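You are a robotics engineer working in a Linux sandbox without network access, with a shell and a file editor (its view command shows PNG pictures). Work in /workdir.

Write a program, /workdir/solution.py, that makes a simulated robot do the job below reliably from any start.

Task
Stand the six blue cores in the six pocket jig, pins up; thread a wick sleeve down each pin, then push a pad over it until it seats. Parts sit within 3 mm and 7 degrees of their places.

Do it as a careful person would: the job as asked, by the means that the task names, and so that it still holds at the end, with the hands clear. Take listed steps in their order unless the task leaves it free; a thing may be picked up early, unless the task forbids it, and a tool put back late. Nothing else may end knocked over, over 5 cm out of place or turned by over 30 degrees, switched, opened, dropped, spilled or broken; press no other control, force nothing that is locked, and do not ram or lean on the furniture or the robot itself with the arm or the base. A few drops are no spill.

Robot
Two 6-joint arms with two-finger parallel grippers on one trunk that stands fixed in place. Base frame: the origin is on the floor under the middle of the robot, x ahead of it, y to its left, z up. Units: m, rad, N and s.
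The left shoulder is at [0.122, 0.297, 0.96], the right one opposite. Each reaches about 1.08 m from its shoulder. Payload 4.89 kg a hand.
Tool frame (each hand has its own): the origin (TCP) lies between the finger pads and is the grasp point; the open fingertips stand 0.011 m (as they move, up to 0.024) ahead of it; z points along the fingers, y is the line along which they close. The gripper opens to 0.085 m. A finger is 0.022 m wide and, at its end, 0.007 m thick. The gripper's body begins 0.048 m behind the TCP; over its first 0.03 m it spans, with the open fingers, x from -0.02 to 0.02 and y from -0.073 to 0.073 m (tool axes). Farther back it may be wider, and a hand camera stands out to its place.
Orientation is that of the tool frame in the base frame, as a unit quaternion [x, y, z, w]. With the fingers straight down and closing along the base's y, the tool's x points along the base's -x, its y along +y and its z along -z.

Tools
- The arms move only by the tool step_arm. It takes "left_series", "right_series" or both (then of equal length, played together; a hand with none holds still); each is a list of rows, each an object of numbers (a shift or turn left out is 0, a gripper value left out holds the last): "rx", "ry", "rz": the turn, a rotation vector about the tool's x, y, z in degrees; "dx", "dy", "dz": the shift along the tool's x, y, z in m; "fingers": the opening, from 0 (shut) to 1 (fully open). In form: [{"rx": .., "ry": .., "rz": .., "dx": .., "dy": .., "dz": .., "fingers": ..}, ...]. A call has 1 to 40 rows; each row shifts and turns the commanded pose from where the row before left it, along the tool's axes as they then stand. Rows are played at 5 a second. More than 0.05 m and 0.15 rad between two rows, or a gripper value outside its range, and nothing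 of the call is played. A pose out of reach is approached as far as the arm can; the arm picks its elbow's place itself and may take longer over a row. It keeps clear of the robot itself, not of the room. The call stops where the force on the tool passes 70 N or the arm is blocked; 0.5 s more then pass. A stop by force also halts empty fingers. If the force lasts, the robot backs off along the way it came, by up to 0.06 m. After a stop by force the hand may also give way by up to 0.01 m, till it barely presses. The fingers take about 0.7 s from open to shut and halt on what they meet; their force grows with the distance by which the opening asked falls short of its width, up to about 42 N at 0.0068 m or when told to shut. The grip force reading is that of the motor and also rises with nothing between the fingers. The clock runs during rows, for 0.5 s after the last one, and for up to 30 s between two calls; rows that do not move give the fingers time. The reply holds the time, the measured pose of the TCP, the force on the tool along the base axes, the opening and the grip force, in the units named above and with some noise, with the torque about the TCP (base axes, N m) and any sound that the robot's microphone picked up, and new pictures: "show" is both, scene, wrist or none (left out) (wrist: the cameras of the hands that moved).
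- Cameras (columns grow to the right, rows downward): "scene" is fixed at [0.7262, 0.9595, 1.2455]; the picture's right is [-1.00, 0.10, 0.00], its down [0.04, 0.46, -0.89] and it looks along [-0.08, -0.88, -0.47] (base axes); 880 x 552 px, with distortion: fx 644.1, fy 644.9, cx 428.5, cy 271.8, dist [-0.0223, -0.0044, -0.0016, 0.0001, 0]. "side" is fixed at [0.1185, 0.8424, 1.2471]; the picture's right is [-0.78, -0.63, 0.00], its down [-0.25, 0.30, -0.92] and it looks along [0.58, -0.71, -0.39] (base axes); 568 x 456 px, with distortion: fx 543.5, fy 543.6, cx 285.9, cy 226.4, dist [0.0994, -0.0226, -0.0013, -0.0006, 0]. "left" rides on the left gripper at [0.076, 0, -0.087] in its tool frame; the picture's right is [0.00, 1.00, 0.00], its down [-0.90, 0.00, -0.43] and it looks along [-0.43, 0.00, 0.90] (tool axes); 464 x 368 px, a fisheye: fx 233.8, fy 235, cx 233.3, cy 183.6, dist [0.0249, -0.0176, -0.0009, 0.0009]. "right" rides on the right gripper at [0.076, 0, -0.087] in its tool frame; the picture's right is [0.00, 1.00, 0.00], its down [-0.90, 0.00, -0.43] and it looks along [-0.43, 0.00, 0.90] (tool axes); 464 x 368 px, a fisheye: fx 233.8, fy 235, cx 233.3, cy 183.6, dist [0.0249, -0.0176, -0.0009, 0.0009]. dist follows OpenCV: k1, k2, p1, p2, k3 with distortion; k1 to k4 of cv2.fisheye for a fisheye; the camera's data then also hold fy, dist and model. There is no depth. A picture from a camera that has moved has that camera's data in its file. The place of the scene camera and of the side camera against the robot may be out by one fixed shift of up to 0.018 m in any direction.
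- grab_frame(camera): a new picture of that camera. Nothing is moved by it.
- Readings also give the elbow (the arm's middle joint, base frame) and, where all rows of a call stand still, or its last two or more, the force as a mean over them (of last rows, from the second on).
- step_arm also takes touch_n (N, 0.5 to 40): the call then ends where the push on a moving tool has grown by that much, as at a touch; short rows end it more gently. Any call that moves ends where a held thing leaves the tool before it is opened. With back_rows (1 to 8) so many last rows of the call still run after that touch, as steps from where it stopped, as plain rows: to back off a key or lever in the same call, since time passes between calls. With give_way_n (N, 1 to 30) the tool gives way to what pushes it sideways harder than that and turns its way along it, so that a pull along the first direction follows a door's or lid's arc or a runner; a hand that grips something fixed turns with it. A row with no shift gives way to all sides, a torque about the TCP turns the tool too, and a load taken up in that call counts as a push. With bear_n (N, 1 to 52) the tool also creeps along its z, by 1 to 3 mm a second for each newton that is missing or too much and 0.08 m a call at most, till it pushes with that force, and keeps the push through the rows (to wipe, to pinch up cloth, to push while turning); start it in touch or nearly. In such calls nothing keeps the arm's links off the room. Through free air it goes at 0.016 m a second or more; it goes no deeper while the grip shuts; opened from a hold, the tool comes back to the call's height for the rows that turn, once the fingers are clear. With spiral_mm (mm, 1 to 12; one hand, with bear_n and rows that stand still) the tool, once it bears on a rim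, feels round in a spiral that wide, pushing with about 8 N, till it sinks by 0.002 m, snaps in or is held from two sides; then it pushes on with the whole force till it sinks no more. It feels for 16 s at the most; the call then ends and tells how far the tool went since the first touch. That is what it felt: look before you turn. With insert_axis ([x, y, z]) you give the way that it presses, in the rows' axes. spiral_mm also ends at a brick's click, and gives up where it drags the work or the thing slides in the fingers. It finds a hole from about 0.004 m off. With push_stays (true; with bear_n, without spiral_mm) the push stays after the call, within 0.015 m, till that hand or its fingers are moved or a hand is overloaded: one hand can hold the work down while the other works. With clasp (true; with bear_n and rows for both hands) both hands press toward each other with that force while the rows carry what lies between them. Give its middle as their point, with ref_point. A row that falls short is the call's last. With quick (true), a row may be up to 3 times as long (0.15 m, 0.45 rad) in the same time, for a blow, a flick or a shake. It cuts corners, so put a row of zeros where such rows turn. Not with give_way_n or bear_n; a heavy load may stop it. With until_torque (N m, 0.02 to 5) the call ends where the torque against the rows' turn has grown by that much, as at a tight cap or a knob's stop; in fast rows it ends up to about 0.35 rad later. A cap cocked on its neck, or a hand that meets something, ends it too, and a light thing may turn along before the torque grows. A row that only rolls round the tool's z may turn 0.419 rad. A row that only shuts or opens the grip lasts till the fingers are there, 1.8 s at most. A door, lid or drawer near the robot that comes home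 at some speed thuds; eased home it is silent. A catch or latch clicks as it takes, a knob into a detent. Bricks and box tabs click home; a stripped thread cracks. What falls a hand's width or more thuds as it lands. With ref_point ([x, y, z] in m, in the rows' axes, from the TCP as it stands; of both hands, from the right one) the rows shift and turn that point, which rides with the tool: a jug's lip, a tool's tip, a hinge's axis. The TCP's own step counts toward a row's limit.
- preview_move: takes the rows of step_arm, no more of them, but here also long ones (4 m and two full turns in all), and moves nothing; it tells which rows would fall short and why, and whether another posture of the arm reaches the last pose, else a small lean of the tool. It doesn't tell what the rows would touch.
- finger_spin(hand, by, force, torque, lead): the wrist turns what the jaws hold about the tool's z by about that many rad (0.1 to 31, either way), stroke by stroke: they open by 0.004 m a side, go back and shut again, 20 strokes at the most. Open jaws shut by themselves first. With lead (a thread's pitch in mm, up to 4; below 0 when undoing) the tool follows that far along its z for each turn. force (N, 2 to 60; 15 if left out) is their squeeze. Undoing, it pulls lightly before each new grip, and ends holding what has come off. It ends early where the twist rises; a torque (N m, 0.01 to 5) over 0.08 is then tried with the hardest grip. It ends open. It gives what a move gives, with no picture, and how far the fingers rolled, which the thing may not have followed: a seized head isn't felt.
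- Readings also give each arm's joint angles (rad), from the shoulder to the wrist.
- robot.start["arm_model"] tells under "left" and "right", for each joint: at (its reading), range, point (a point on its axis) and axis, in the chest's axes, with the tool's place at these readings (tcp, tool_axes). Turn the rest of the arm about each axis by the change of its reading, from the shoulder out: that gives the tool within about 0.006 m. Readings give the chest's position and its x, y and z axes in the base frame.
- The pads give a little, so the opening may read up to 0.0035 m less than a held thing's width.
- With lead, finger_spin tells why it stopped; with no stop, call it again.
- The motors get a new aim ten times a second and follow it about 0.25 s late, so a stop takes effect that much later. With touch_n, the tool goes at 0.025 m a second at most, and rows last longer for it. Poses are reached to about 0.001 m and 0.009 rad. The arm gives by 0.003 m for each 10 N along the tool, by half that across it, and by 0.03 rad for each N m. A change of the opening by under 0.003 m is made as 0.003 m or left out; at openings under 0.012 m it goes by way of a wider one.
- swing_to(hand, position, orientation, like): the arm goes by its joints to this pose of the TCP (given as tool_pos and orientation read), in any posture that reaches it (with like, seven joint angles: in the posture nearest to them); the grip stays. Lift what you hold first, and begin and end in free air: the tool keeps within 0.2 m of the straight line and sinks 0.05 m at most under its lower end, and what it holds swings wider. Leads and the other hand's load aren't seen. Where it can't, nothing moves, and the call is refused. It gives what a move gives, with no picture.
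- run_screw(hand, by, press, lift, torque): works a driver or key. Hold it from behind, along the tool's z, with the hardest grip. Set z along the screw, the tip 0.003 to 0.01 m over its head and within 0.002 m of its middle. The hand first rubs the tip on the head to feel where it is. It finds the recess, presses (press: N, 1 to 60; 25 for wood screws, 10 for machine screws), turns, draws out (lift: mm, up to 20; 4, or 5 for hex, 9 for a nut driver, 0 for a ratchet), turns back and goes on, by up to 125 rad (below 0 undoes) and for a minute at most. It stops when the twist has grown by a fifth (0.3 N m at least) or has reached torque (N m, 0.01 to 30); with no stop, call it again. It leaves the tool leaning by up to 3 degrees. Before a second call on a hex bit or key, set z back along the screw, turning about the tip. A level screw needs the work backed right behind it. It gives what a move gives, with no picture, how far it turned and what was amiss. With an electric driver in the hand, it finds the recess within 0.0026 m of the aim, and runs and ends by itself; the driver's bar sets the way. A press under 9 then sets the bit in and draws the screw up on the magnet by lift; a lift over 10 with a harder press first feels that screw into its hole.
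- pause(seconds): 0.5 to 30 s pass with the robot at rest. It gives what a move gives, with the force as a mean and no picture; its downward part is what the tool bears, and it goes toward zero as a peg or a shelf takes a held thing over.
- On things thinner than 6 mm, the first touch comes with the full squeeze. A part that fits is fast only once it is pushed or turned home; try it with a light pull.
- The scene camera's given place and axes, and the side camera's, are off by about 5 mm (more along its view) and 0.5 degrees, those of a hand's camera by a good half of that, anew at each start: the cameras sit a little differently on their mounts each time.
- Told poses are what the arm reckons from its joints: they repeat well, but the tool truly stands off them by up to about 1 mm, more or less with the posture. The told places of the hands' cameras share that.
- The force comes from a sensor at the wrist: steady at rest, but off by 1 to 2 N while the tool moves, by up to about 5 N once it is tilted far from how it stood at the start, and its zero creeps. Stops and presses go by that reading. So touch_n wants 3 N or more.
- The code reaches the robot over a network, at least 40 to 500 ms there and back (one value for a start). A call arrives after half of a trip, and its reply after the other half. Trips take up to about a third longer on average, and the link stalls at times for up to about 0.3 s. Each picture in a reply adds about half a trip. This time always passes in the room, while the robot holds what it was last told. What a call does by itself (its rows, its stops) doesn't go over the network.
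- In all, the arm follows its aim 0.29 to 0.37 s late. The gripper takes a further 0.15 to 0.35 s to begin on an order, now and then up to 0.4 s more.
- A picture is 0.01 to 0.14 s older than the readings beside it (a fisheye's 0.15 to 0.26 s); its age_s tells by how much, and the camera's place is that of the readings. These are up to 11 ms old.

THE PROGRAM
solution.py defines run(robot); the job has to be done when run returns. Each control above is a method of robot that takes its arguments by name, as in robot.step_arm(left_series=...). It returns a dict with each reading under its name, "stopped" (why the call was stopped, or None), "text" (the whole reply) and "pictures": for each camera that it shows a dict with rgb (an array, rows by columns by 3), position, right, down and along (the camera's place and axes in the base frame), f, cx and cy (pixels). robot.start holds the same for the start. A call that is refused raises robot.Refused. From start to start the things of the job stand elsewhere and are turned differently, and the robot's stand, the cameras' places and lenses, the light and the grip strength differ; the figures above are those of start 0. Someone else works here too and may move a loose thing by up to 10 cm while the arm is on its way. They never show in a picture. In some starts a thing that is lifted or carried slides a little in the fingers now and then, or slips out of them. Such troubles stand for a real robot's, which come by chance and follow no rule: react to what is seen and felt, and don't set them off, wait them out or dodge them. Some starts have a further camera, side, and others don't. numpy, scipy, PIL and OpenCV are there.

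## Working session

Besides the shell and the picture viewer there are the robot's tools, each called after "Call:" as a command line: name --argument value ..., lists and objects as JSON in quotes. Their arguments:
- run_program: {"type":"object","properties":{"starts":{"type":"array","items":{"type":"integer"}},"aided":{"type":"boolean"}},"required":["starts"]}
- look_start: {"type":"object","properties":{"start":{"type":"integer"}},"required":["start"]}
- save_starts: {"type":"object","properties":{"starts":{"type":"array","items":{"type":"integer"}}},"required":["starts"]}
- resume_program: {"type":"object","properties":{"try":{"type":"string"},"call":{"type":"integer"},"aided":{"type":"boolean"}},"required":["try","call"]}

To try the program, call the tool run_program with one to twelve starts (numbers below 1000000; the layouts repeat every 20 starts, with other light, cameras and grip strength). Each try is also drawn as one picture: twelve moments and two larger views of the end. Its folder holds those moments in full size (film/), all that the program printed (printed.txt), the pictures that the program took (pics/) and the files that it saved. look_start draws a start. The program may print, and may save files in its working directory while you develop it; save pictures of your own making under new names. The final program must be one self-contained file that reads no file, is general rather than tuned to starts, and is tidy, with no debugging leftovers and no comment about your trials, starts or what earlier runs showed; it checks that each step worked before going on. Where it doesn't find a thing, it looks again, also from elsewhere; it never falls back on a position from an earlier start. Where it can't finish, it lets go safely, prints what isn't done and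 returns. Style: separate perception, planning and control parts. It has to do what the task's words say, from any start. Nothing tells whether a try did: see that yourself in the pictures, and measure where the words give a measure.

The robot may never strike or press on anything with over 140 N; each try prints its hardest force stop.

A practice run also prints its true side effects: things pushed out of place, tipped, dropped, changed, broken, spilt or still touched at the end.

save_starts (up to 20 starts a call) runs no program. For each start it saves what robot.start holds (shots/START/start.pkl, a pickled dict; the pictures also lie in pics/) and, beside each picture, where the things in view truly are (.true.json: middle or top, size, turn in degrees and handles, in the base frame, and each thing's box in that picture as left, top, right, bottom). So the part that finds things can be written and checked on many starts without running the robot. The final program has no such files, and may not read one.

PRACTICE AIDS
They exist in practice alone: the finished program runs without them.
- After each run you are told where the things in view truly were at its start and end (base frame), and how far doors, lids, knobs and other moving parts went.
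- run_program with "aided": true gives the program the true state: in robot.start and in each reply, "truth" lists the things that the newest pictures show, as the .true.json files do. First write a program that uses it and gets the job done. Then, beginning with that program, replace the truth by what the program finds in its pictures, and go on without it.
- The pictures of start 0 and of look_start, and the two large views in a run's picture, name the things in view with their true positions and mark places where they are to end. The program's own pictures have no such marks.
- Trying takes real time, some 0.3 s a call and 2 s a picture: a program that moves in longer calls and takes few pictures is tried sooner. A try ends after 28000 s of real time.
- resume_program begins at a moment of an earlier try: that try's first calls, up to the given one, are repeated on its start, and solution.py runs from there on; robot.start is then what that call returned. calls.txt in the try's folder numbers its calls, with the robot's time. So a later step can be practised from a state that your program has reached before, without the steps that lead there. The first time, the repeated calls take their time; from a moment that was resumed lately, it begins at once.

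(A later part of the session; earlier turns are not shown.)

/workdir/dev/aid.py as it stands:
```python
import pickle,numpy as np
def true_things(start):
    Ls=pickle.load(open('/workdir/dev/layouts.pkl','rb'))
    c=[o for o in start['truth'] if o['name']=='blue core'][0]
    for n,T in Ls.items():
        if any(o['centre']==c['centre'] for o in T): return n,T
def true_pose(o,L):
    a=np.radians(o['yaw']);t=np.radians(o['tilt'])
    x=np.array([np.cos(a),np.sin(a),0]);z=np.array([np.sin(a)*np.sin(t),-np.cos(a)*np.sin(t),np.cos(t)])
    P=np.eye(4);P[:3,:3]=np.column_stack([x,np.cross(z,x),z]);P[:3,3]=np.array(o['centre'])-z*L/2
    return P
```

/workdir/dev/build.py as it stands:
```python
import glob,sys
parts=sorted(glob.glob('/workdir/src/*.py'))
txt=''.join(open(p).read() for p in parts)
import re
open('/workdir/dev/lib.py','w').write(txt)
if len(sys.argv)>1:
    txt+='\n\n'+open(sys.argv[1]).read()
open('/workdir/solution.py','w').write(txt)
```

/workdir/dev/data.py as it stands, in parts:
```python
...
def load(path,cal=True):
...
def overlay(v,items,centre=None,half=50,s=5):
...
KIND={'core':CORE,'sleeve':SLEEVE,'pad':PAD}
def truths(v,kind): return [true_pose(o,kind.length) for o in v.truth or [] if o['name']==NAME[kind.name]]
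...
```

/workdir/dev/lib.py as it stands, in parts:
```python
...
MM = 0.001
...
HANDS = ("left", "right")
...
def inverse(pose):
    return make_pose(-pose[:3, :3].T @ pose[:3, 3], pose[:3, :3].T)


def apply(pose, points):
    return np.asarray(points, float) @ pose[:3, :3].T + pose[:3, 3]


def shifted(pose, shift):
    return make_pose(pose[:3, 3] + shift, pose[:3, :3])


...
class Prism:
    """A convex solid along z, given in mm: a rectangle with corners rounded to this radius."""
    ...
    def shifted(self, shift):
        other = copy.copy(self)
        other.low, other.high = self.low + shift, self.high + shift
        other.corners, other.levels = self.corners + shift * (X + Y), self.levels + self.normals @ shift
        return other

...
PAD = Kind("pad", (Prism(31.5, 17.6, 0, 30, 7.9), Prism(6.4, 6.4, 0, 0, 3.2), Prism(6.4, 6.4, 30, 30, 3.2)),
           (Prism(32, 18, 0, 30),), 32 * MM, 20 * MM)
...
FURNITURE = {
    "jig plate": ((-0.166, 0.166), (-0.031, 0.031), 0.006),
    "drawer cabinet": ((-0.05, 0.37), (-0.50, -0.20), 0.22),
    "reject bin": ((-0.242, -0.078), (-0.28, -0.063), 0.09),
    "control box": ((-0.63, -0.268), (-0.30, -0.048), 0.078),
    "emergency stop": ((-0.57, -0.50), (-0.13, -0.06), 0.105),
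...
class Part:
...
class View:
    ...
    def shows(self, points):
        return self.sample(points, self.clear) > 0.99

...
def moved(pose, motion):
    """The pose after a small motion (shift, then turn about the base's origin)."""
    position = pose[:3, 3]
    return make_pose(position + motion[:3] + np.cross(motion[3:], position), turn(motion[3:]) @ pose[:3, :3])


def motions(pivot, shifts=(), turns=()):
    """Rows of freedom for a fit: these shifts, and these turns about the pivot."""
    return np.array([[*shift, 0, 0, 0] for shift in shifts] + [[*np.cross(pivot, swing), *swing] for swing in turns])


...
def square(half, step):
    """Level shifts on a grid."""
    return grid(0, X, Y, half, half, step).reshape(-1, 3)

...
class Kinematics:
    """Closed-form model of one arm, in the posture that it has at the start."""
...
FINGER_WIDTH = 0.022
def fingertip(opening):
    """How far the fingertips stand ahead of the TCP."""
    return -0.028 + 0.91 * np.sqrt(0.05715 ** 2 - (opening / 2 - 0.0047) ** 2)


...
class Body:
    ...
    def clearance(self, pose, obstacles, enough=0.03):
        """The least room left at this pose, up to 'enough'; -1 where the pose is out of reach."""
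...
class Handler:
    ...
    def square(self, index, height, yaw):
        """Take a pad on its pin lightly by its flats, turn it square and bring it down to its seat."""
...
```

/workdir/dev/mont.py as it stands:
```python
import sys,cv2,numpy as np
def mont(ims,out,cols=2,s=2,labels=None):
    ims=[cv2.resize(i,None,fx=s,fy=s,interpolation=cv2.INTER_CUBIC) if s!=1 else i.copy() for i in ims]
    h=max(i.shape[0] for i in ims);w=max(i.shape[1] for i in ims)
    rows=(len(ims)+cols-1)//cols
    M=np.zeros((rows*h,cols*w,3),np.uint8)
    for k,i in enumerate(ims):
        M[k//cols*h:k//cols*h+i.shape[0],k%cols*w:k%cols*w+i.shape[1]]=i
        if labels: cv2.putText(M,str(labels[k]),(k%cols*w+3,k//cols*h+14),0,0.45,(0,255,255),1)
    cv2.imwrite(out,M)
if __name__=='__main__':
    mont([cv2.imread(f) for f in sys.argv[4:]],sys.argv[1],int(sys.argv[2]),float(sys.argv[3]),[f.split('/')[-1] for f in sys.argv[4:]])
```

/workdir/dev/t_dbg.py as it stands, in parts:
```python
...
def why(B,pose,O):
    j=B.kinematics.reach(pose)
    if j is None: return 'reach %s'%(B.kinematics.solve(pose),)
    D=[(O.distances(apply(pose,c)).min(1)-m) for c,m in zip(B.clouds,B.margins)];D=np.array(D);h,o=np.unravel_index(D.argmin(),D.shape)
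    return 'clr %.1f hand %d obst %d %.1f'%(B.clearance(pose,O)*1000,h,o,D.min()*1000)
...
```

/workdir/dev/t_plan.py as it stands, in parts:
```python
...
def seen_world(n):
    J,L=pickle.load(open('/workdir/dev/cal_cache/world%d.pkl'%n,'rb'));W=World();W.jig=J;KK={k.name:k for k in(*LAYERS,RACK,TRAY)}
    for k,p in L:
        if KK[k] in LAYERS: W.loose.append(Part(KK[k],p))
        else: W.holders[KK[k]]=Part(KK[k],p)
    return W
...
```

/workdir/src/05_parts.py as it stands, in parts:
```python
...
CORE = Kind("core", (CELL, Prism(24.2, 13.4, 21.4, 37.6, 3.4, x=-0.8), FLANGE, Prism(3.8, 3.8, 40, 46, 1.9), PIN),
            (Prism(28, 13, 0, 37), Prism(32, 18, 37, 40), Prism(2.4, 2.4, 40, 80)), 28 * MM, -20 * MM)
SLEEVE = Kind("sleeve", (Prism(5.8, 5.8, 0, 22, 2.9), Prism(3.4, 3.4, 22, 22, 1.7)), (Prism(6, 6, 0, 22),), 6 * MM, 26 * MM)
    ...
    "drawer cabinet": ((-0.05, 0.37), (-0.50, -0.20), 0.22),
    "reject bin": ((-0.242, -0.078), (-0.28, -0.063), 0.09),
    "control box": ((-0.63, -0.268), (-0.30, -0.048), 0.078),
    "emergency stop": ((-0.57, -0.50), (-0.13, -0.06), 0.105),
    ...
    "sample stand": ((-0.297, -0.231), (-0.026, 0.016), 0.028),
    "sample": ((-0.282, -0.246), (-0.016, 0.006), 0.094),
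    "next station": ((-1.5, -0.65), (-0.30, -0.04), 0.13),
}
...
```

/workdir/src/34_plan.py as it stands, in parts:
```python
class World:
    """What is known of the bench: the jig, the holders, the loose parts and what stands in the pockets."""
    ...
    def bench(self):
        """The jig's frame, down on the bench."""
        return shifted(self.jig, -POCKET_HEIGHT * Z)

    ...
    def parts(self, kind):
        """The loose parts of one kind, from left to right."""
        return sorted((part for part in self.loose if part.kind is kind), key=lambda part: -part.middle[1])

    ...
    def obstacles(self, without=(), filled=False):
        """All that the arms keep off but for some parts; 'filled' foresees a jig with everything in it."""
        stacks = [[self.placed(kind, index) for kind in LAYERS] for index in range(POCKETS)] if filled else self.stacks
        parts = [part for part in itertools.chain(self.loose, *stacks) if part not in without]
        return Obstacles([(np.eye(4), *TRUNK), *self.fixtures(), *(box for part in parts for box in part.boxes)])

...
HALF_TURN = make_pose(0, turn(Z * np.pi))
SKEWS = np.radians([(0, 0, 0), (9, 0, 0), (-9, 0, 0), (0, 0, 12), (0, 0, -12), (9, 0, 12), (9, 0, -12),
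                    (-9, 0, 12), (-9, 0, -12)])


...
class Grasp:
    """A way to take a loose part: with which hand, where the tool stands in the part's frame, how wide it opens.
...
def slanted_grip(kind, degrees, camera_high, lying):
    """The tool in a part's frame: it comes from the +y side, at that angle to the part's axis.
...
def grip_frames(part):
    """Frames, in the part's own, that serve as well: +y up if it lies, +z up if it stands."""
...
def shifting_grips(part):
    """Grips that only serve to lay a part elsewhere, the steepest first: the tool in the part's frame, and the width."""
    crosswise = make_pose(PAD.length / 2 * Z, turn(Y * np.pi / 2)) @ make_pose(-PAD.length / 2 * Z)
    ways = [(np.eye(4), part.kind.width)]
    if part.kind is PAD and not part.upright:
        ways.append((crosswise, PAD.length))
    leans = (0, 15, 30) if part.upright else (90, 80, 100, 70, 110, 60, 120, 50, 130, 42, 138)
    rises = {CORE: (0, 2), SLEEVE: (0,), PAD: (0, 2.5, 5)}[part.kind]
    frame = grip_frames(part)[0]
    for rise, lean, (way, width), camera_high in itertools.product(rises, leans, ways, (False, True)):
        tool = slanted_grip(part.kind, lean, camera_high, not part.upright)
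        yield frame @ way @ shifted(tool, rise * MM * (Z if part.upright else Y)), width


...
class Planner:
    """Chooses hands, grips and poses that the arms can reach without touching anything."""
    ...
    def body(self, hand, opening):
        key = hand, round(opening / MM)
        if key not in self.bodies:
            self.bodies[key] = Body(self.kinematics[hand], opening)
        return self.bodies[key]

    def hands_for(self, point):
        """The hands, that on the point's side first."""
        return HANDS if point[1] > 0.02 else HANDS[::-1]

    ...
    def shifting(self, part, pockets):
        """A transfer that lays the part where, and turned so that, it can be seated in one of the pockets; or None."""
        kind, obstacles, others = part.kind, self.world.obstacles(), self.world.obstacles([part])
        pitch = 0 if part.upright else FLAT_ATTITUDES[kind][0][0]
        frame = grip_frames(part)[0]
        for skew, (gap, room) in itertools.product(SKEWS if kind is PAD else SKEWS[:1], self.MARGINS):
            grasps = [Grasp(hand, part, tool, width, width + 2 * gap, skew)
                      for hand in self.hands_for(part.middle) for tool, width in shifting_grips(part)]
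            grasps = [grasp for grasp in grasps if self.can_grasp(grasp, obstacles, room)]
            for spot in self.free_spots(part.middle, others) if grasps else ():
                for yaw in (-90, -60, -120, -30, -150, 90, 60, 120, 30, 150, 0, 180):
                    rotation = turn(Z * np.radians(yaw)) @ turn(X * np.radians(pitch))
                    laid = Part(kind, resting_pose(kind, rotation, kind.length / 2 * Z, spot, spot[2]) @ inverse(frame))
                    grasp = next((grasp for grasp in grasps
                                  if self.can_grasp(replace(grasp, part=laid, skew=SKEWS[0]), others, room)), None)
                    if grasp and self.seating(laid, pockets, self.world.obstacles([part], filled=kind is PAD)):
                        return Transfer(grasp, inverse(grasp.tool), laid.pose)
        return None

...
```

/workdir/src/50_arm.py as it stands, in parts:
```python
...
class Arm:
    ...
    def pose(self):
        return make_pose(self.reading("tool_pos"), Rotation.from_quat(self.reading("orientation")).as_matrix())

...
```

View /tmp/m.png

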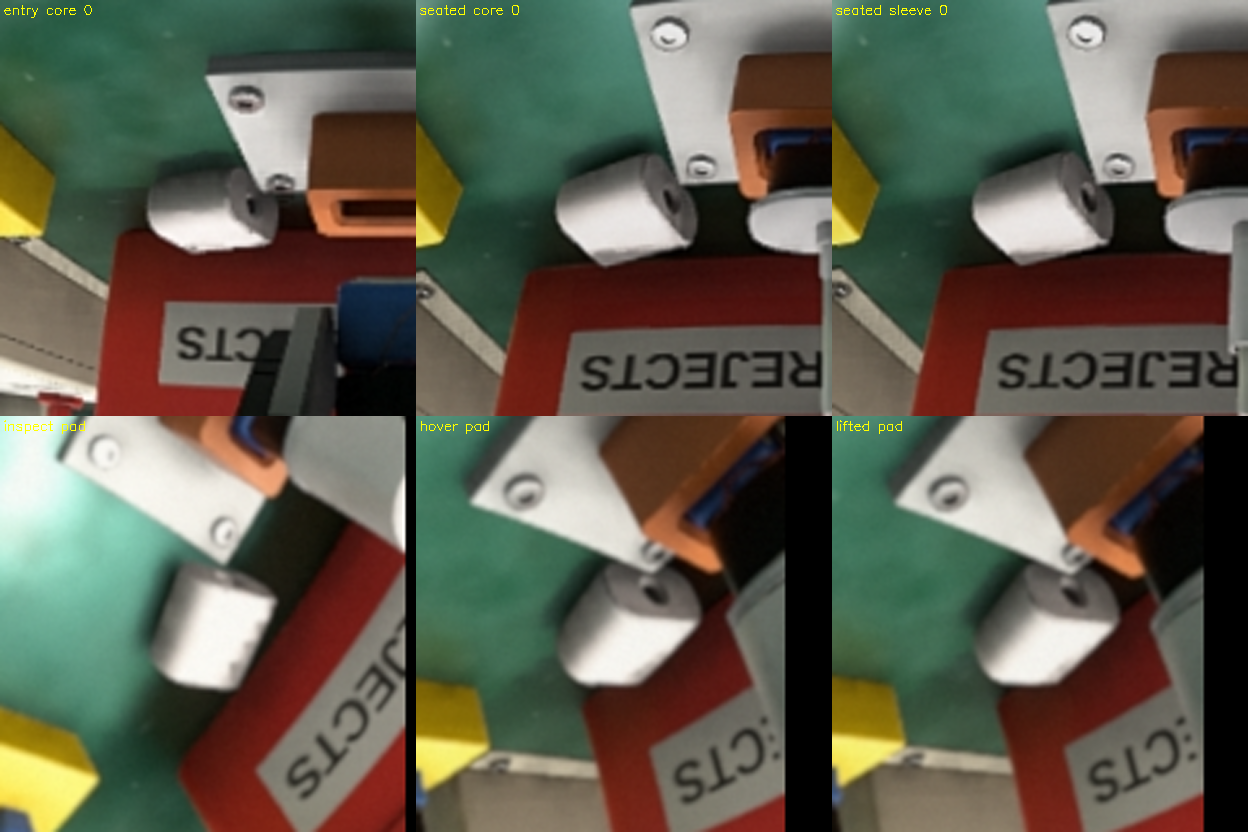

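```bash
cd /workdir && cat > dev/t_nook.py <<'E'
from t_plan import *
from t_dbg import why
names=['trunk','bench']+list(FURNITURE)+['pk%d'%i for i in range(6)]
def case(n):
    if n==8:
        d=pickle.load(open('/workdir/runs/018_start8/log.pkl','rb'));S=d['states'][21];W=World();W.jig=S['jig']
        W.loose=[Part(KIND[k],p) for k,p,_ in S['loose']];st=d['start']
    else:
        W=seen_world(n);st=pickle.load(open('/workdir/shots/%d/start.pkl'%n,'rb'))
    pad=min(W.parts(PAD),key=lambda p:np.linalg.norm(apply(inverse(W.bench),p.middle)-[-0.178,-0.034,0.01]))
    return W,pad,Planner(W,{h:Kinematics(st,h) for h in HANDS})
if __name__=='__main__':
  for n in (8,16):
    W,pad,P=case(n);O=W.obstacles();print(n,(inverse(W.bench)@pad.pose)[:3,:3].round(2).T,apply(inverse(W.bench),pad.middle)*1000)
    res=[]
    for (tool,w),sz,sx,off in itertools.product(list(shifting_grips(pad)),(0,10,-10,20,-20),(0,10,-10),(0,6,-6)):
        op=w+0.005+0.022*np.tan(np.radians(abs(sz)))+0.012*np.tan(np.radians(abs(sx)))
        t=shifted(tool,off*MM*np.cross(Y,tool[:3,1]))
        g=Grasp('right',pad,t,w,op,np.radians([sx,0,sz]));B=P.body('right',op)
        c=B.clearance(g.pose,O,0.003)
        if c>-0.002: c=min(c,*(B.clearance(shifted(g.pose,h*Z),O,0.003) for h in(0.012,0.04)))
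        res.append((c,w,sz,sx,off,g))
    res.sort(key=lambda r:(-round(r[0],4),abs(r[2])+abs(r[3])))
    print(sum(r[0]>0.0004 for r in res))
    seen=set()
    for c,w,sz,sx,off,g in res:
        if (w,sz,sx,off) in seen: continue
        seen.add((w,sz,sx,off))
        tips=apply(inverse(W.bench),apply(g.pose,fingertip(w)*Z))*1000
        print('  %.1f'%(c*1000),w,sz,sx,off,'z',(g.pose[:3,2]@W.bench[:3,:3]).round(2),'tips',tips.round(),why(P.body('right',g.opening),g.pose,O))
        if len(seen)>11: break
print(list(enumerate(names)))
E
cd dev; time python3 t_nook.py
```

```text
8 [[ 0.28 -0.96  0.04]
 [ 0.    0.04  1.  ]
 [-0.96 -0.28  0.01]] [-178.88  -35.56    9.69]
21
  2.7 0.03 20 10 -6 z [-0.13 -0.22 -0.97] tips [-179.  -42.   10.] clr 2.7 hand 5 obst 2 2.7
  2.7 0.03 20 -10 6 z [-0.13 -0.22 -0.97] tips [-179.  -42.   10.] clr 2.7 hand 0 obst 2 2.7
  1.7 0.03 20 10 6 z [-0.08 -0.38 -0.92] tips [-178.  -31.   12.] clr 1.7 hand 5 obst 2 1.7
  1.7 0.03 20 -10 -6 z [-0.08 -0.38 -0.92] tips [-178.  -31.   12.] clr 1.7 hand 0 obst 2 1.7
  1.5 0.03 20 10 0 z [-0.08 -0.38 -0.92] tips [-179.  -37.   12.] clr 1.5 hand 4 obst 9 1.5
  1.5 0.03 20 -10 0 z [-0.08 -0.38 -0.92] tips [-179.  -37.   12.] clr 1.5 hand 9 obst 9 1.5
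  1.3 0.03 10 10 6 z [ 0.04 -0.77 -0.64] tips [-179.  -33.   16.] clr 1.3 hand 2 obst 8 1.3
  1.3 0.03 10 -10 -6 z [ 0.04 -0.77 -0.64] tips [-179.  -33.   16.] clr 1.3 hand 7 obst 8 1.3
  0.4 0.03 10 0 0 z [-0.   -0.04 -1.  ] tips [-179.  -36.    8.] clr 0.4 hand 4 obst 4 0.4
  0.2 0.03 10 10 -6 z [-0.08 -0.4  -0.91] tips [-178.  -43.   12.] clr 0.2 hand 5 obst 2 0.2
  0.2 0.03 10 -10 6 z [-0.08 -0.4  -0.91] tips [-178.  -43.   12.] clr 0.2 hand 0 obst 2 0.2
  -0.3 0.03 -10 0 6 z [ 0.05 -0.21 -0.98] tips [-181.  -31.   10.] clr -0.3 hand 3 obst 4 -0.3
16 [[ 0.4  -0.91  0.03]
 [-0.19 -0.06  0.98]
 [-0.89 -0.4  -0.2 ]] [-178.1   -32.34   11.28]
0
  0.0 0.03 20 0 0 z [ 0.19  0.06 -0.98] tips [-177.  -32.    5.] clr 0.0 hand 4 obst 4 0.0
  -0.3 0.03 -20 10 6 z [ 0.17 -0.35 -0.92] tips [-181.  -29.   13.] clr -0.3 hand 4 obst 9 -0.3
  -0.3 0.03 -20 -10 -6 z [ 0.17 -0.35 -0.92] tips [-181.  -29.   13.] clr -0.3 hand 9 obst 9 -0.3
  -0.4 0.03 10 10 -6 z [ 0.09 -0.16 -0.98] tips [-176.  -39.    7.] clr -0.4 hand 4 obst 9 -0.4
  -0.9 0.03 20 10 0 z [ 0.02  0.01 -1.  ] tips [-178.  -32.    5.] clr -0.9 hand 4 obst 9 -0.9
  -0.9 0.03 20 -10 0 z [ 0.02  0.01 -1.  ] tips [-178.  -32.    5.] clr -0.9 hand 9 obst 9 -0.9
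  -1.7 0.032 -20 -10 6 z [-0.44 -0.4  -0.8 ] tips [-177.  -31.   13.] clr -1.7 hand 7 obst 4 -1.7
  -1.7 0.032 -20 10 -6 z [-0.44 -0.4  -0.8 ] tips [-177.  -31.   13.] clr -1.7 hand 2 obst 4 -1.7
  -1.8 0.03 0 0 6 z [ 0.26 -0.1  -0.96] tips [-180.  -28.   11.] clr -1.8 hand 4 obst 9 -1.8
  -2.1 0.03 10 10 6 z [ 0.03 -0.   -1.  ] tips [-179.  -27.    5.] clr -2.1 hand 4 obst 4 -2.1
  -2.5 0.03 -10 10 6 z [ 0.1  -0.19 -0.98] tips [-181.  -28.   11.] clr -2.5 hand 3 obst 4 -2.5
  -2.5 0.03 -10 -10 -6 z [ 0.1  -0.19 -0.98] tips [-181.  -28.   11.] clr -2.5 hand 8 obst 4 -2.5
[(0, 'trunk'), (1, 'bench'), (2, 'jig plate'), (3, 'drawer cabinet'), (4, 'reject bin'), (5, 'control box'), (6, 'emergency stop'), (7, 'knobs and display'), (8, 'sample stand'), (9, 'sample'), (10, 'next station'), (11, 'pk0'), (12, 'pk1'), (13, 'pk2'), (14, 'pk3'), (15, 'pk4'), (16, 'pk5')]
real	0m5.996s
user	0m6.040s
sys	0m0.119s
```

```bash
cd /workdir && cat > dev/t_bin.py <<'E'
from data import *
from mont import mont
V,M,J=load('/workdir/runs/018_start8');W=World();W.jig=J['left']
c=apply(W.bench,[-0.2,-0.06,0.05]);ims=[]
near=[v for v in V if v.shows(c+square(0.04,0.04)).all() and np.linalg.norm(v.eye-c)<0.36]
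ch=[]
for v in near:
    if all(np.linalg.norm(v.eye-w.eye)>0.11 for w in ch): ch.append(v)
print(len(ch),[(apply(inverse(W.bench),v.eye)*1000).round() for v in ch])
for v in ch[:6]:
    its=[]
    for k in('reject bin','sample','sample stand'):
        xs,ys,top=FURNITURE[k];its.append(([Prism((xs[1]-xs[0])*1000,(ys[1]-ys[0])*1000,0,top*1000,x=sum(xs)*500,y=sum(ys)*500)],W.bench))
    ims.append(overlay(v,its,c,100,2.6))
mont(ims,'/tmp/m.png',3,1,[v.tag for v in ch])
E
cd dev; python3 t_bin.py; grep -h -A8 -i '"reject\|"sample\|bin' /workdir/shots/8/pics/*.true.json | head -30
```

```text
6 [array([  1., 146., 135.]), array([-198.,   89.,  268.]), array([-269.,   -1.,  188.]), array([-87.,  -5., 187.]), array([-119.,   97.,  122.]), array([ 26.,  75., 225.])]
{"time_s": 0.0, "things": [{"name": "blue core", "centre": [0.663, 0.424, 0.773], "size": [0.032, 0.018, 0.08], "yaw": 94.0, "tilt": 86, "foot_top_z": [0.761, 0.785], "box": [277, 206, 297, 248]}, {"name": "blue core", "centre": [0.663, 0.368, 0.773], "size": [0.032, 0.018, 0.08], "yaw": 90.0, "tilt": 86, "foot_top_z": [0.761, 0.785], "box": [246, 207, 265, 248]}, {"name": "blue core", "centre": [0.662, 0.312, 0.773], "size": [0.032, 0.018, 0.08], "yaw": 83.0, "tilt": 86, "foot_top_z": [0.761, 0.785], "box": [214, 208, 235, 248]}, {"name": "blue core", "centre": [0.758, 0.423, 0.773], "size": [0.032, 0.018, 0.08], "yaw": -92.0, "tilt": 86, "foot_top_z": [0.761, 0.785], "box": [271, 253, 289, 282]}, {"name": "blue core", "centre": [0.757, 0.367, 0.773], "size": [0.032, 0.018, 0.08], "yaw": -97.0, "tilt": 86, "foot_top_z": [0.761, 0.785], "box": [242, 254, 261, 283]}, {"name": "long wick sleeve", "centre": [0.595, -0.026, 0.776], "size": [0.006, 0.006, 0.022], "yaw": -93.0, "tilt": 0, "foot_top_z": [0.765, 0.787], "box":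 [48, 190, 55, 197]}, {"name": "blue core", "centre": [0.757, 0.311, 0.773], "size": [0.032, 0.018, 0.08], "yaw": -88.0, "tilt": 86, "foot_top_z": [0.761, 0.785], "box": [216, 253, 232, 283]}, {"name": "long wick sleeve", "centre": [0.593, -0.06, 0.776], "size": [0.006, 0.006, 0.022], "yaw": -93.0, "tilt": 0, "foot_top_z": [0.765, 0.787], "box": [37, 189, 44, 196]}, {"name": "bored pad", "centre": [0.615, -0.164, 0.769], "size": [0.032, 0.018, 0.03], "yaw": -167.0, "tilt": 90, "foot_top_z": [0.76, 0.779], "box": [12, 190, 26, 206]}, {"name": "bored pad", "centre": [0.613, -0.293, 0.769], "size": [0.032, 0.018, 0.03], "yaw": -6.0, "tilt": 90, "foot_top_z": [0.76, 0.779], "box": [-12, 189, -1, 203]}, {"name": "bored pad", "centre": [0.533, 0.092, 0.769], "size": [0.032, 0.018, 0.03], "yaw": 163.0, "tilt": 90, "foot_top_z": [0.76, 0.779], "box": [82, 146, 103, 170]}, {"name": "bored pad", "centre": [0.726, -0.119, 0.769], "size": [0.032, 0.018, 0.03], "yaw": 16.0, "tilt": 90, "foot_top_z": [0.76, 0.779], "box": [39, 232, 55, 248]}, {"name": "bored pad", "centre": [0.525, -0.217, 0.769], "size": [0.032, 0.018, 0.03], "yaw": -116.0, "tilt": 90, "foot_top_z": [0.76, 0.779], "box": [-10, 153, 2, 172]}, {"name": "bored pad", "centre": [0.534, 0.035, 0.769], "size": [0.032, 0.018, 0.03], "yaw": 119.0, "tilt": 90, "foot_top_z": [0.76, 0.779], "box": [58, 148, 79, 173]}, {"name": "sample stand", "centre": [0.695, -0.204, 0.806], "size": [0.064, 0.04, 0.092], "yaw": -90.0, "tilt": 0, "foot_top_z": [0.76, 0.852], "box": [-2, 214, 36, 254]}, {"name": "shallow core tray", "centre": [0.71, 0.367, 0.767], "size": [0.185, 0.205, 0.014], "yaw": -91.0, "tilt": 0, "foot_top_z": [0.76, 0.774], "box": [200, 197, 312, 286]}]}
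--
{"time_s": 0.0, "things": [{"name": "blue core", "centre": [0.663, 0.424, 0.773], "size": [0.032, 0.018, 0.08], "yaw": 94.0, "tilt": 86, "foot_top_z": [0.761, 0.785], "box": [443, 169, 455, 201]}, {"name": "blue core", "centre": [0.663, 0.368, 0.773], "size": [0.032, 0.018, 0.08], "yaw": 90.0, "tilt": 86, "foot_top_z": [0.761, 0.785], "box": [430, 170, 444, 201]}, {"name": "blue core", "centre": [0.662, 0.312, 0.773], "size": [0.032, 0.018, 0.08], "yaw": 83.0, "tilt": 86, "foot_top_z": [0.761, 0.785], "box": [416, 169, 431, 202]}, {"name": "blue core", "centre": [0.758, 0.423, 0.773], "size": [0.032, 0.018, 0.08], "yaw": -92.0, "tilt": 86, "foot_top_z": [0.761, 0.785], "box": [426, 205, 441, 232]}, {"name": "blue core", "centre": [0.757, 0.367, 0.773], "size": [0.032, 0.018, 0.08], "yaw": -97.0, "tilt": 86, "foot_top_z": [0.761, 0.785], "box": [412, 206, 430, 233]}, {"name": "long wick sleeve", "centre": [0.595, -0.026, 0.776], "size": [0.006, 0.006, 0.022], "yaw": -93.0, "tilt": 0, "foot_top_z": [0.765, 0.787]}, {"name": "blue core", "centre": [0.757, 0.311, 0.773], "size": [0.032, 0.018, 0.08], "yaw": -88.0, "tilt": 86, "foot_top_z": [0.761, 0.785], "box": [399, 206, 415, 236]}, {"name": "long wick sleeve", "centre": [0.593, -0.06, 0.776], "size": [0.006, 0.006, 0.022], "yaw": -93.0, "tilt": 0, "foot_top_z": [0.765, 0.787]}, {"name": "bored pad", "centre": [0.615, -0.164, 0.769], "size": [0.032, 0.018, 0.03], "yaw": -167.0, "tilt": 90, "foot_top_z": [0.76, 0.779], "box": [204, 153, 224, 173]}, {"name": "bored pad", "centre": [0.613, -0.293, 0.769], "size": [0.032, 0.018, 0.03], "yaw": -6.0, "tilt": 90, "foot_top_z": [0.76, 0.779], "box": [136, 154, 155, 173]}, {"name": "bored pad", "centre": [0.533, 0.092, 0.769], "size": [0.032, 0.018, 0.03], "yaw": 163.0, "tilt":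 90, "foot_top_z": [0.76, 0.779], "box": [344, 110, 367, 133]}, {"name": "bored pad", "centre": [0.726, -0.119, 0.769], "size": [0.032, 0.018, 0.03], "yaw": 16.0, "tilt": 90, "foot_top_z": [0.76, 0.779], "box": [229, 207, 249, 225]}, {"name": "bored pad", "centre": [0.525, -0.217, 0.769], "size": [0.032, 0.018, 0.03], "yaw": -116.0, "tilt": 90, "foot_top_z": [0.76, 0.779], "box": [169, 101, 194, 126]}, {"name": "bored pad", "centre": [0.534, 0.035, 0.769], "size": [0.032, 0.018, 0.03], "yaw": 119.0, "tilt": 90, "foot_top_z": [0.76, 0.779], "box": [316, 108, 338, 132]}, {"name": "sample stand", "centre": [0.695, -0.204, 0.806], "size": [0.064, 0.04, 0.092], "yaw": -90.0, "tilt": 0, "foot_top_z": [0.76, 0.852], "box": [177, 191, 213, 228]}, {"name": "shallow core tray", "centre": [0.71, 0.367, 0.767], "size": [0.185, 0.205, 0.014], "yaw": -91.0, "tilt": 0, "foot_top_z": [0.76, 0.774], "box": [391, 161, 459, 240]}]}
--
{"time_s": 0.0, "things": [{"name": "blue core", "centre": [0.663, 0.424, 0.773], "size": [0.032, 0.018, 0.08], "yaw": 94.0, "tilt": 86, "foot_top_z": [0.761, 0.785], "box": [448, 477, 477, 492]}, {"name": "blue core", "centre": [0.663, 0.368, 0.773], "size": [0.032, 0.018, 0.08], "yaw": 90.0, "tilt": 86, "foot_top_z": [0.761, 0.785], "box": [441, 459, 470, 473]}, {"name": "blue core", "centre": [0.662, 0.312, 0.773], "size": [0.032, 0.018, 0.08], "yaw": 83.0, "tilt": 86, "foot_top_z": [0.761, 0.785], "box": [435, 442, 463, 454]}, {"name": "blue core", "centre": [0.758, 0.423, 0.773], "size": [0.032, 0.018, 0.08], "yaw": -92.0, "tilt": 86, "foot_top_z": [0.761, 0.785], "box": [413, 491, 443, 506]}, {"name": "blue core", "centre": [0.757, 0.367, 0.773], "size": [0.032, 0.018, 0.08], "yaw": -97.0, "tilt": 86, "foot_top_z": [0.761, 0.785], "box": [409, 471, 437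, 485]}, {"name": "long wick sleeve", "centre": [0.595, -0.026, 0.776], "size": [0.006, 0.006, 0.022], "yaw": -93.0, "tilt": 0, "foot_top_z": [0.765, 0.787]}, {"name": "blue core", "centre": [0.757, 0.311, 0.773], "size": [0.032, 0.018, 0.08], "yaw": -88.0, "tilt": 86, "foot_top_z": [0.761, 0.785], "box": [403, 453, 431, 467]}, {"name": "long wick sleeve", "centre": [0.593, -0.06, 0.776], "size": [0.006, 0.006, 0.022], "yaw": -93.0, "tilt": 0, "foot_top_z": [0.765, 0.787]}, {"name": "bored pad", "centre": [0.615, -0.164, 0.769], "size": [0.032, 0.018, 0.03], "yaw": -167.0, "tilt": 90, "foot_top_z": [0.76, 0.779], "box": [412, 308, 424, 319]}, {"name": "bored pad", "centre": [0.613, -0.293, 0.769], "size": [0.032, 0.018, 0.03], "yaw": -6.0, "tilt": 90, "foot_top_z": [0.76, 0.779], "box": [404, 280, 413, 289]}, {"name": "bored pad", "centre": [0.533, 0.092, 0.769], "size": [0.032, 0.018, 0.03], "yaw": 163.0, "tilt": 90, "foot_top_z": [0.76, 0.779], "box": [460, 366, 470, 377]}, {"name": "bored pad", "centre": [0.726, -0.119, 0.769], "size": [0.032, 0.018, 0.03], "yaw": 16.0, "tilt": 90, "foot_top_z": [0.76, 0.779], "box": [385, 327, 397, 339]}, {"name": "bored pad", "centre": [0.525, -0.217, 0.769], "size": [0.032, 0.018, 0.03], "yaw": -116.0, "tilt": 90, "foot_top_z": [0.76, 0.779], "box": [433, 291, 442, 300]}, {"name": "bored pad", "centre": [0.534, 0.035, 0.769], "size": [0.032, 0.018, 0.03], "yaw": 119.0, "tilt": 90, "foot_top_z": [0.76, 0.779], "box": [452, 351, 465, 363]}, {"name": "sample stand", "centre": [0.695, -0.204, 0.806], "size": [0.064, 0.04, 0.092], "yaw": -90.0, "tilt": 0, "foot_top_z": [0.76, 0.852], "box": [385, 295, 401, 320]}, {"name": "shallow core tray", "centre": [0.71, 0.367, 0.767], "size": [0.185, 0.205, 0.014], "yaw": -91.0, "tilt": 0, "foot_top_z":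 [0.76, 0.774], "box": [398, 432, 483, 516]}]}
--
{"time_s": 0.0, "things": [{"name": "blue core", "centre": [0.663, 0.424, 0.773], "size": [0.032, 0.018, 0.08], "yaw": 94.0, "tilt": 86, "foot_top_z": [0.761, 0.785], "box": [378, 313, 412, 335]}, {"name": "blue core", "centre": [0.663, 0.368, 0.773], "size": [0.032, 0.018, 0.08], "yaw": 90.0, "tilt": 86, "foot_top_z": [0.761, 0.785], "box": [355, 297, 391, 317]}, {"name": "blue core", "centre": [0.662, 0.312, 0.773], "size": [0.032, 0.018, 0.08], "yaw": 83.0, "tilt": 86, "foot_top_z": [0.761, 0.785], "box": [335, 284, 371, 300]}, {"name": "blue core", "centre": [0.758, 0.423, 0.773], "size": [0.032, 0.018, 0.08], "yaw": -92.0, "tilt": 86, "foot_top_z": [0.761, 0.785], "box": [332, 336, 373, 364]}, {"name": "blue core", "centre": [0.757, 0.367, 0.773], "size": [0.032, 0.018, 0.08], "yaw": -97.0, "tilt": 86, "foot_top_z": [0.761, 0.785], "box": [311, 319, 352, 342]}, {"name": "long wick sleeve", "centre": [0.595, -0.026, 0.776], "size": [0.006, 0.006, 0.022], "yaw": -93.0, "tilt": 0, "foot_top_z": [0.765, 0.787]}, {"name": "blue core", "centre": [0.757, 0.311, 0.773], "size": [0.032, 0.018, 0.08], "yaw": -88.0, "tilt": 86, "foot_top_z": [0.761, 0.785], "box": [295, 302, 331, 326]}, {"name": "long wick sleeve", "centre": [0.593, -0.06, 0.776], "size": [0.006, 0.006, 0.022], "yaw": -93.0, "tilt": 0, "foot_top_z": [0.765, 0.787]}, {"name": "bored pad", "centre": [0.615, -0.164, 0.769], "size": [0.032, 0.018, 0.03], "yaw": -167.0, "tilt": 90, "foot_top_z": [0.76, 0.779], "box": [247, 203, 261, 213]}, {"name": "bored pad", "centre": [0.613, -0.293, 0.769], "size": [0.032, 0.018, 0.03], "yaw": -6.0, "tilt": 90, "foot_top_z": [0.76, 0.779], "box": [228, 188, 240, 198]}, {"name": "bored pad", "centre": [0.533, 0.092, 0.769], "size":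 [0.032, 0.018, 0.03], "yaw": 163.0, "tilt": 90, "foot_top_z": [0.76, 0.779], "box": [322, 228, 337, 241]}, {"name": "bored pad", "centre": [0.726, -0.119, 0.769], "size": [0.032, 0.018, 0.03], "yaw": 16.0, "tilt": 90, "foot_top_z": [0.76, 0.779], "box": [230, 219, 236, 229]}, {"name": "bored pad", "centre": [0.525, -0.217, 0.769], "size": [0.032, 0.018, 0.03], "yaw": -116.0, "tilt": 90, "foot_top_z": [0.76, 0.779], "box": [264, 190, 274, 199]}, {"name": "bored pad", "centre": [0.534, 0.035, 0.769], "size": [0.032, 0.018, 0.03], "yaw": 119.0, "tilt": 90, "foot_top_z": [0.76, 0.779], "box": [308, 220, 322, 232]}, {"name": "sample stand", "centre": [0.695, -0.204, 0.806], "size": [0.064, 0.04, 0.092], "yaw": -90.0, "tilt": 0, "foot_top_z": [0.76, 0.852], "box": [217, 184, 235, 215]}, {"name": "shallow core tray", "centre": [0.71, 0.367, 0.767], "size": [0.185, 0.205, 0.014], "yaw": -91.0, "tilt": 0, "foot_top_z": [0.76, 0.774], "box": [290, 277, 426, 379]}]}
```

View /tmp/m.png

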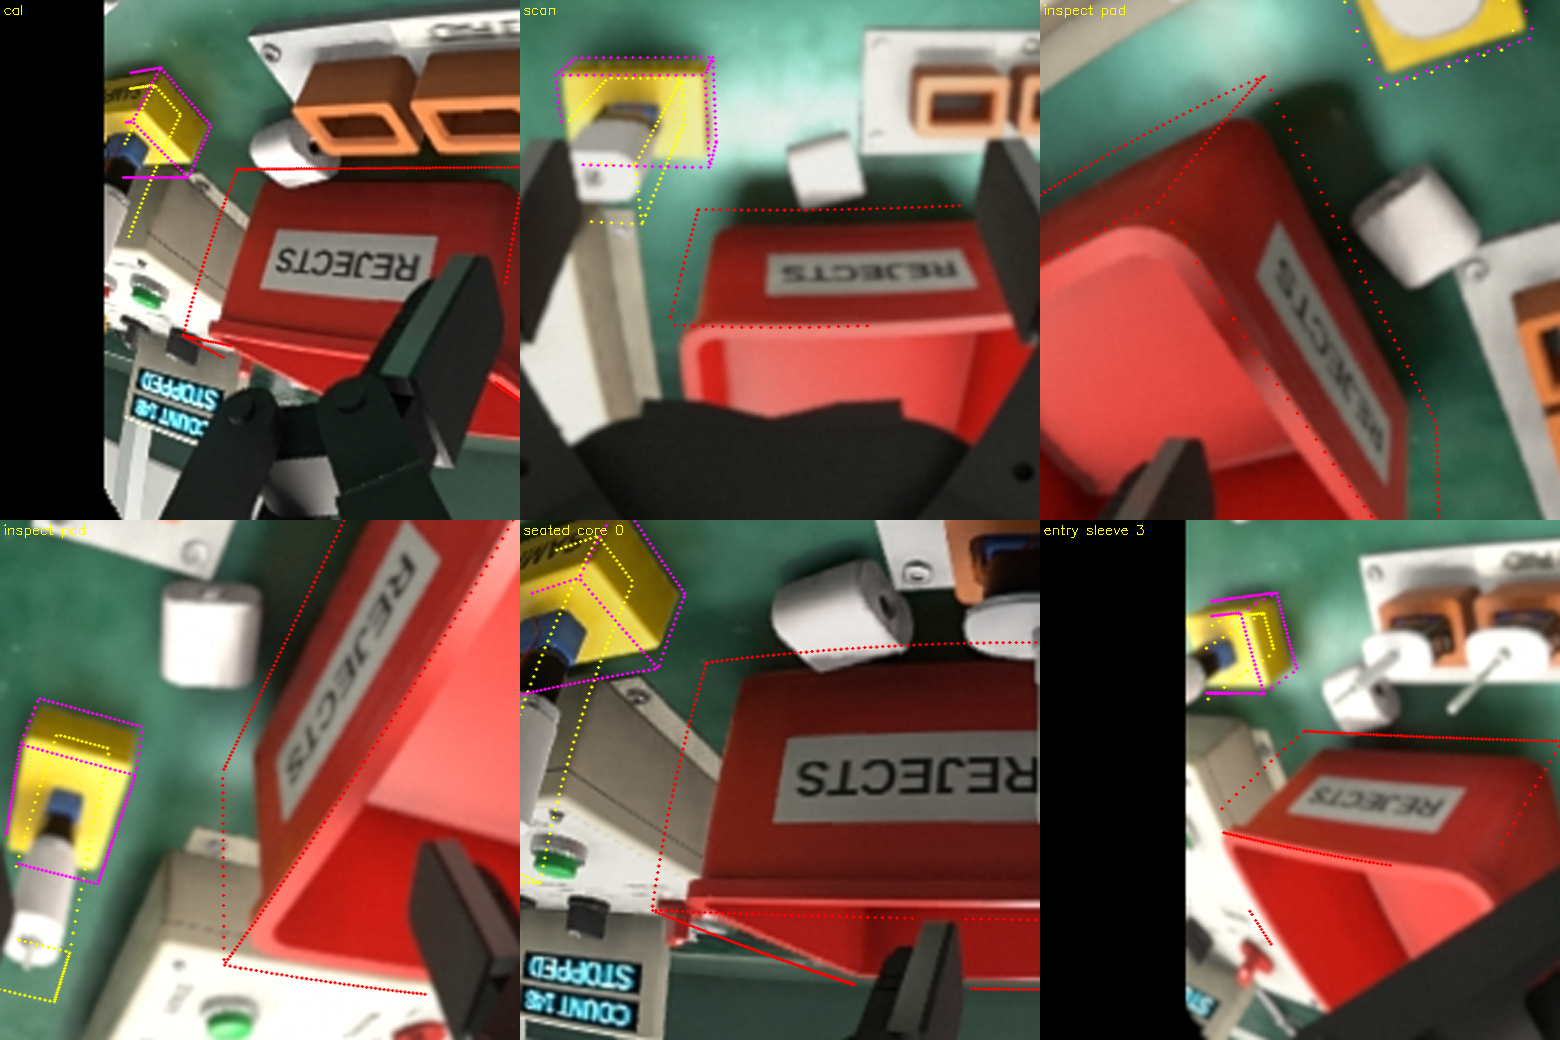

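```bash
cd /workdir && cat > dev/ed.py <<'E'
def sub(p,a,b):
    p='/workdir/src/'+p;s=open(p).read(); assert s.count(a)==1,(p,a,s.count(a)); open(p,'w').write(s.replace(a,b))
E
cd dev && python3 - <<'E'
from ed import sub
sub('05_parts.py','''    "sample": ((-0.282, -0.246), (-0.016, 0.006), 0.094),
''','''    "sample": ((-0.281, -0.247), (-0.015, 0.005), 0.083),
    "sample's pin": ((-0.267, -0.261), (-0.008, -0.002), 0.093),
''')
sub('05_parts.py','''    "reject bin": ((-0.242, -0.078), (-0.28, -0.063), 0.09),
''','''    "reject bin": ((-0.24, -0.08), (-0.28, -0.064), 0.09),
''')
p='34_plan.py'
sub(p,'''SKEWS = np.radians([(0, 0, 0), (9, 0, 0), (-9, 0, 0), (0, 0, 12), (0, 0, -12), (9, 0, 12), (9, 0, -12),
                    (-9, 0, 12), (-9, 0, -12)])
''','''SKEWS = np.radians(sorted(itertools.product((0, 10, -10), [0], (0, 10, -10, 20, -20)), key=np.linalg.norm))
''')
sub(p,'''    rises = {CORE: (0, 2), SLEEVE: (0,), PAD: (0, 2.5, 5)}[part.kind]
    frame = grip_frames(part)[0]
    for rise, lean, (way, width), camera_high in itertools.product(rises, leans, ways, (False, True)):
        tool = slanted_grip(part.kind, lean, camera_high, not part.upright)
        yield frame @ way @ shifted(tool, rise * MM * (Z if part.upright else Y)), width
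''','''    rises, asides = {CORE: ((0, 2), [0]), SLEEVE: ([0], [0]), PAD: ((0, 2.5, 5), (0, 5, -5))}[part.kind]
    frame, (up, along) = grip_frames(part)[0], (Z, 0 * Y) if part.upright else (Y, Z)
    for rise, aside, lean, (way, width), camera_high in itertools.product(rises, asides, leans, ways, (False, True)):
        tool = slanted_grip(part.kind, lean, camera_high, not part.upright)
        yield frame @ way @ shifted(tool, (rise * up + aside * along) * MM), width
''')
sub(p,'''            grasps = [Grasp(hand, part, tool, width, width + 2 * gap, skew)
                      for hand in self.hands_for(part.middle) for tool, width in shifting_grips(part)]
''','''            spread = 2 * gap + np.tan(np.abs(skew)) @ [FINGER_WIDTH / 2, 0, FINGER_WIDTH]
            grasps = [Grasp(hand, part, tool, width, width + spread, skew)
                      for hand in self.hands_for(part.middle) for tool, width in grips]
''')
sub(p,'''        frame = grip_frames(part)[0]
        for skew,''','''        frame, grips = grip_frames(part)[0], list(shifting_grips(part))
        for skew,''')
E
cd .. && python3 dev/build.py dev/exp_job.py && cat > dev/t_nook2.py <<'E'
from t_nook import *
rng=np.random.default_rng(0)
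for n in (8,16):
    W,pad,P=case(n);p0=pad.pose.copy();m=pad.middle
    for k in range(8):
        pad.pose=moved(p0,motions(m,[rng.normal(0,0.8*MM,3)],[rng.normal(0,0.04,3)]).sum(0)*(k>0));t=time.time()
        T=P.shifting(pad,range(6))
        print(n,T and (T.grasp.hand,T.grasp.width,np.degrees(T.grasp.skew),round(T.grasp.opening*1000,1),(T.grasp.pose[:3,2]@W.bench[:3,:3]).round(2),(apply(inverse(W.bench),apply(T.grasp.pose,fingertip(0.03)*Z))*1000).round()),'%.0fs'%(time.time()-t),flush=True)
E
cd dev; python3 t_nook2.py | tail -16
```

```text
8 ('right', np.float64(0.03), array([0., 0., 0.]), np.float64(40.0), array([ 0.05, -0.21, -0.98]), array([-179.,  -36.,   10.])) 0s
8 ('right', np.float64(0.03), array([10.,  0., 10.]), np.float64(42.8), array([-0.07, -0.56, -0.82]), array([-177.,  -44.,   13.])) 6s
8 ('right', np.float64(0.03), array([ 0.,  0., 10.]), np.float64(38.9), array([-0.03, -0.06, -1.  ]), array([-179.,  -39.,    7.])) 2s
8 ('right', np.float64(0.03), array([ 0.,  0., 10.]), np.float64(40.9), array([ 0.05, -0.07, -1.  ]), array([-178.,  -36.,    8.])) 2s
8 ('right', np.float64(0.03), array([ 0.,  0., 10.]), np.float64(38.9), array([-0.04, -0.06, -1.  ]), array([-179.,  -36.,    7.])) 2s
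8 ('right', np.float64(0.03), array([0., 0., 0.]), np.float64(37.0), array([ 0.07, -0.2 , -0.98]), array([-179.,  -36.,   10.])) 1s
8 ('right', np.float64(0.03), array([ 0.,  0., 10.]), np.float64(43.9), array([ 0.06, -0.09, -0.99]), array([-179.,  -35.,    9.])) 1s
8 ('right', np.float64(0.03), array([ 0.,  0., 10.]), np.float64(40.9), array([ 0.05, -0.15, -0.99]), array([-178.,  -38.,    8.])) 2s
16 ('right', np.float64(0.03), array([10.,  0., 10.]), np.float64(42.8), array([ 0.09, -0.16, -0.98]), array([-177.,  -38.,    7.])) 4s
16 ('right', np.float64(0.03), array([ 0.,  0., 10.]), np.float64(38.9), array([ 0.22,  0.  , -0.98]), array([-178.,  -26.,   10.])) 2s
16 ('right', np.float64(0.03), array([10.,  0.,  0.]), np.float64(36.9), array([ 0.08, -0.16, -0.98]), array([-181.,  -28.,   13.])) 3s
16 ('right', np.float64(0.03), array([10.,  0.,  0.]), np.float64(41.9), array([ 0.08, -0.32, -0.94]), array([-174.,  -40.,   14.])) 2s
16 ('right', np.float64(0.03), array([ 0.,  0., 10.]), np.float64(38.9), array([ 0.21, -0.12, -0.97]), array([-178.,  -34.,    8.])) 2s
16 ('right', np.float64(0.03), array([ 0.,  0., 10.]), np.float64(38.9), array([ 0.23, -0.13, -0.97]), array([-175.,  -38.,    9.])) 2s
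16 ('right', np.float64(0.03), array([10.,  0.,  0.]), np.float64(38.9), array([ 0.16, -0.19, -0.97]), array([-179.,  -28.,   12.])) 3s
16 ('right', np.float64(0.03), array([10.,  0.,  0.]), np.float64(38.9), array([ 0.14, -0.31, -0.94]), array([-174.,  -38.,   13.])) 3s
```

```bash
cd /workdir && n=$(grep -n "SETBACK" runs/018_start25/trace.txt | head -1 | cut -d: -f1); sed -n "$((n-3)),$((n+30))p" runs/018_start25/trace.txt | grep -E "sleeve|SETBACK" | cut -c1-150; cat > dev/t_sl.py <<'E'
from data import *
from mont import mont
V,M,J=load('/workdir/runs/018_start13')
S=[v for v in V if v.tag=='search' and 457<v.time<493]
P=[p for v in S for p in truths(v,SLEEVE) if abs(p[2,2])<0.5][0];c=Part(SLEEVE,P).middle
ims=[overlay(v,[],c,36,4) for v in S if v.shows(c[None])[0]][:5]
ims+=[overlay(v,[],c,36,4) for v in V if v.tag=='inspect sleeve' and 2560<v.time<2581 and v.shows(c[None])[0]][-3:]
mont(ims,'/tmp/m.png',4,1)
E
cd dev; python3 t_sl.py
```

```text
599.1 #175 transfer sleeve right 2 [-104.45  130.33   16.  ] tool z [ 0.  0. -1.] x [-1. -0.  0.] 6.0 16.0 [0. 0. 0.]
610.7 #179 SETBACK a sleeve has slipped out of the right hand
645.9 #189 stock sleeve [-104.11  130.41   16.  ]
666.8 #193   inspect sleeve True 3 0.46 T:[ 0.3 -0.4 -0.5] yaw -105/-101 tilt 0/0 [ 0.13  0.14  1.68 -1.24]
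666.8 #193 transfer sleeve right 2 [-104.13  130.3    16.  ] tool z [ 0.  0. -1.] x [-1. -0.  0.] 6.0 16.0 [0. 0. 0.]
```

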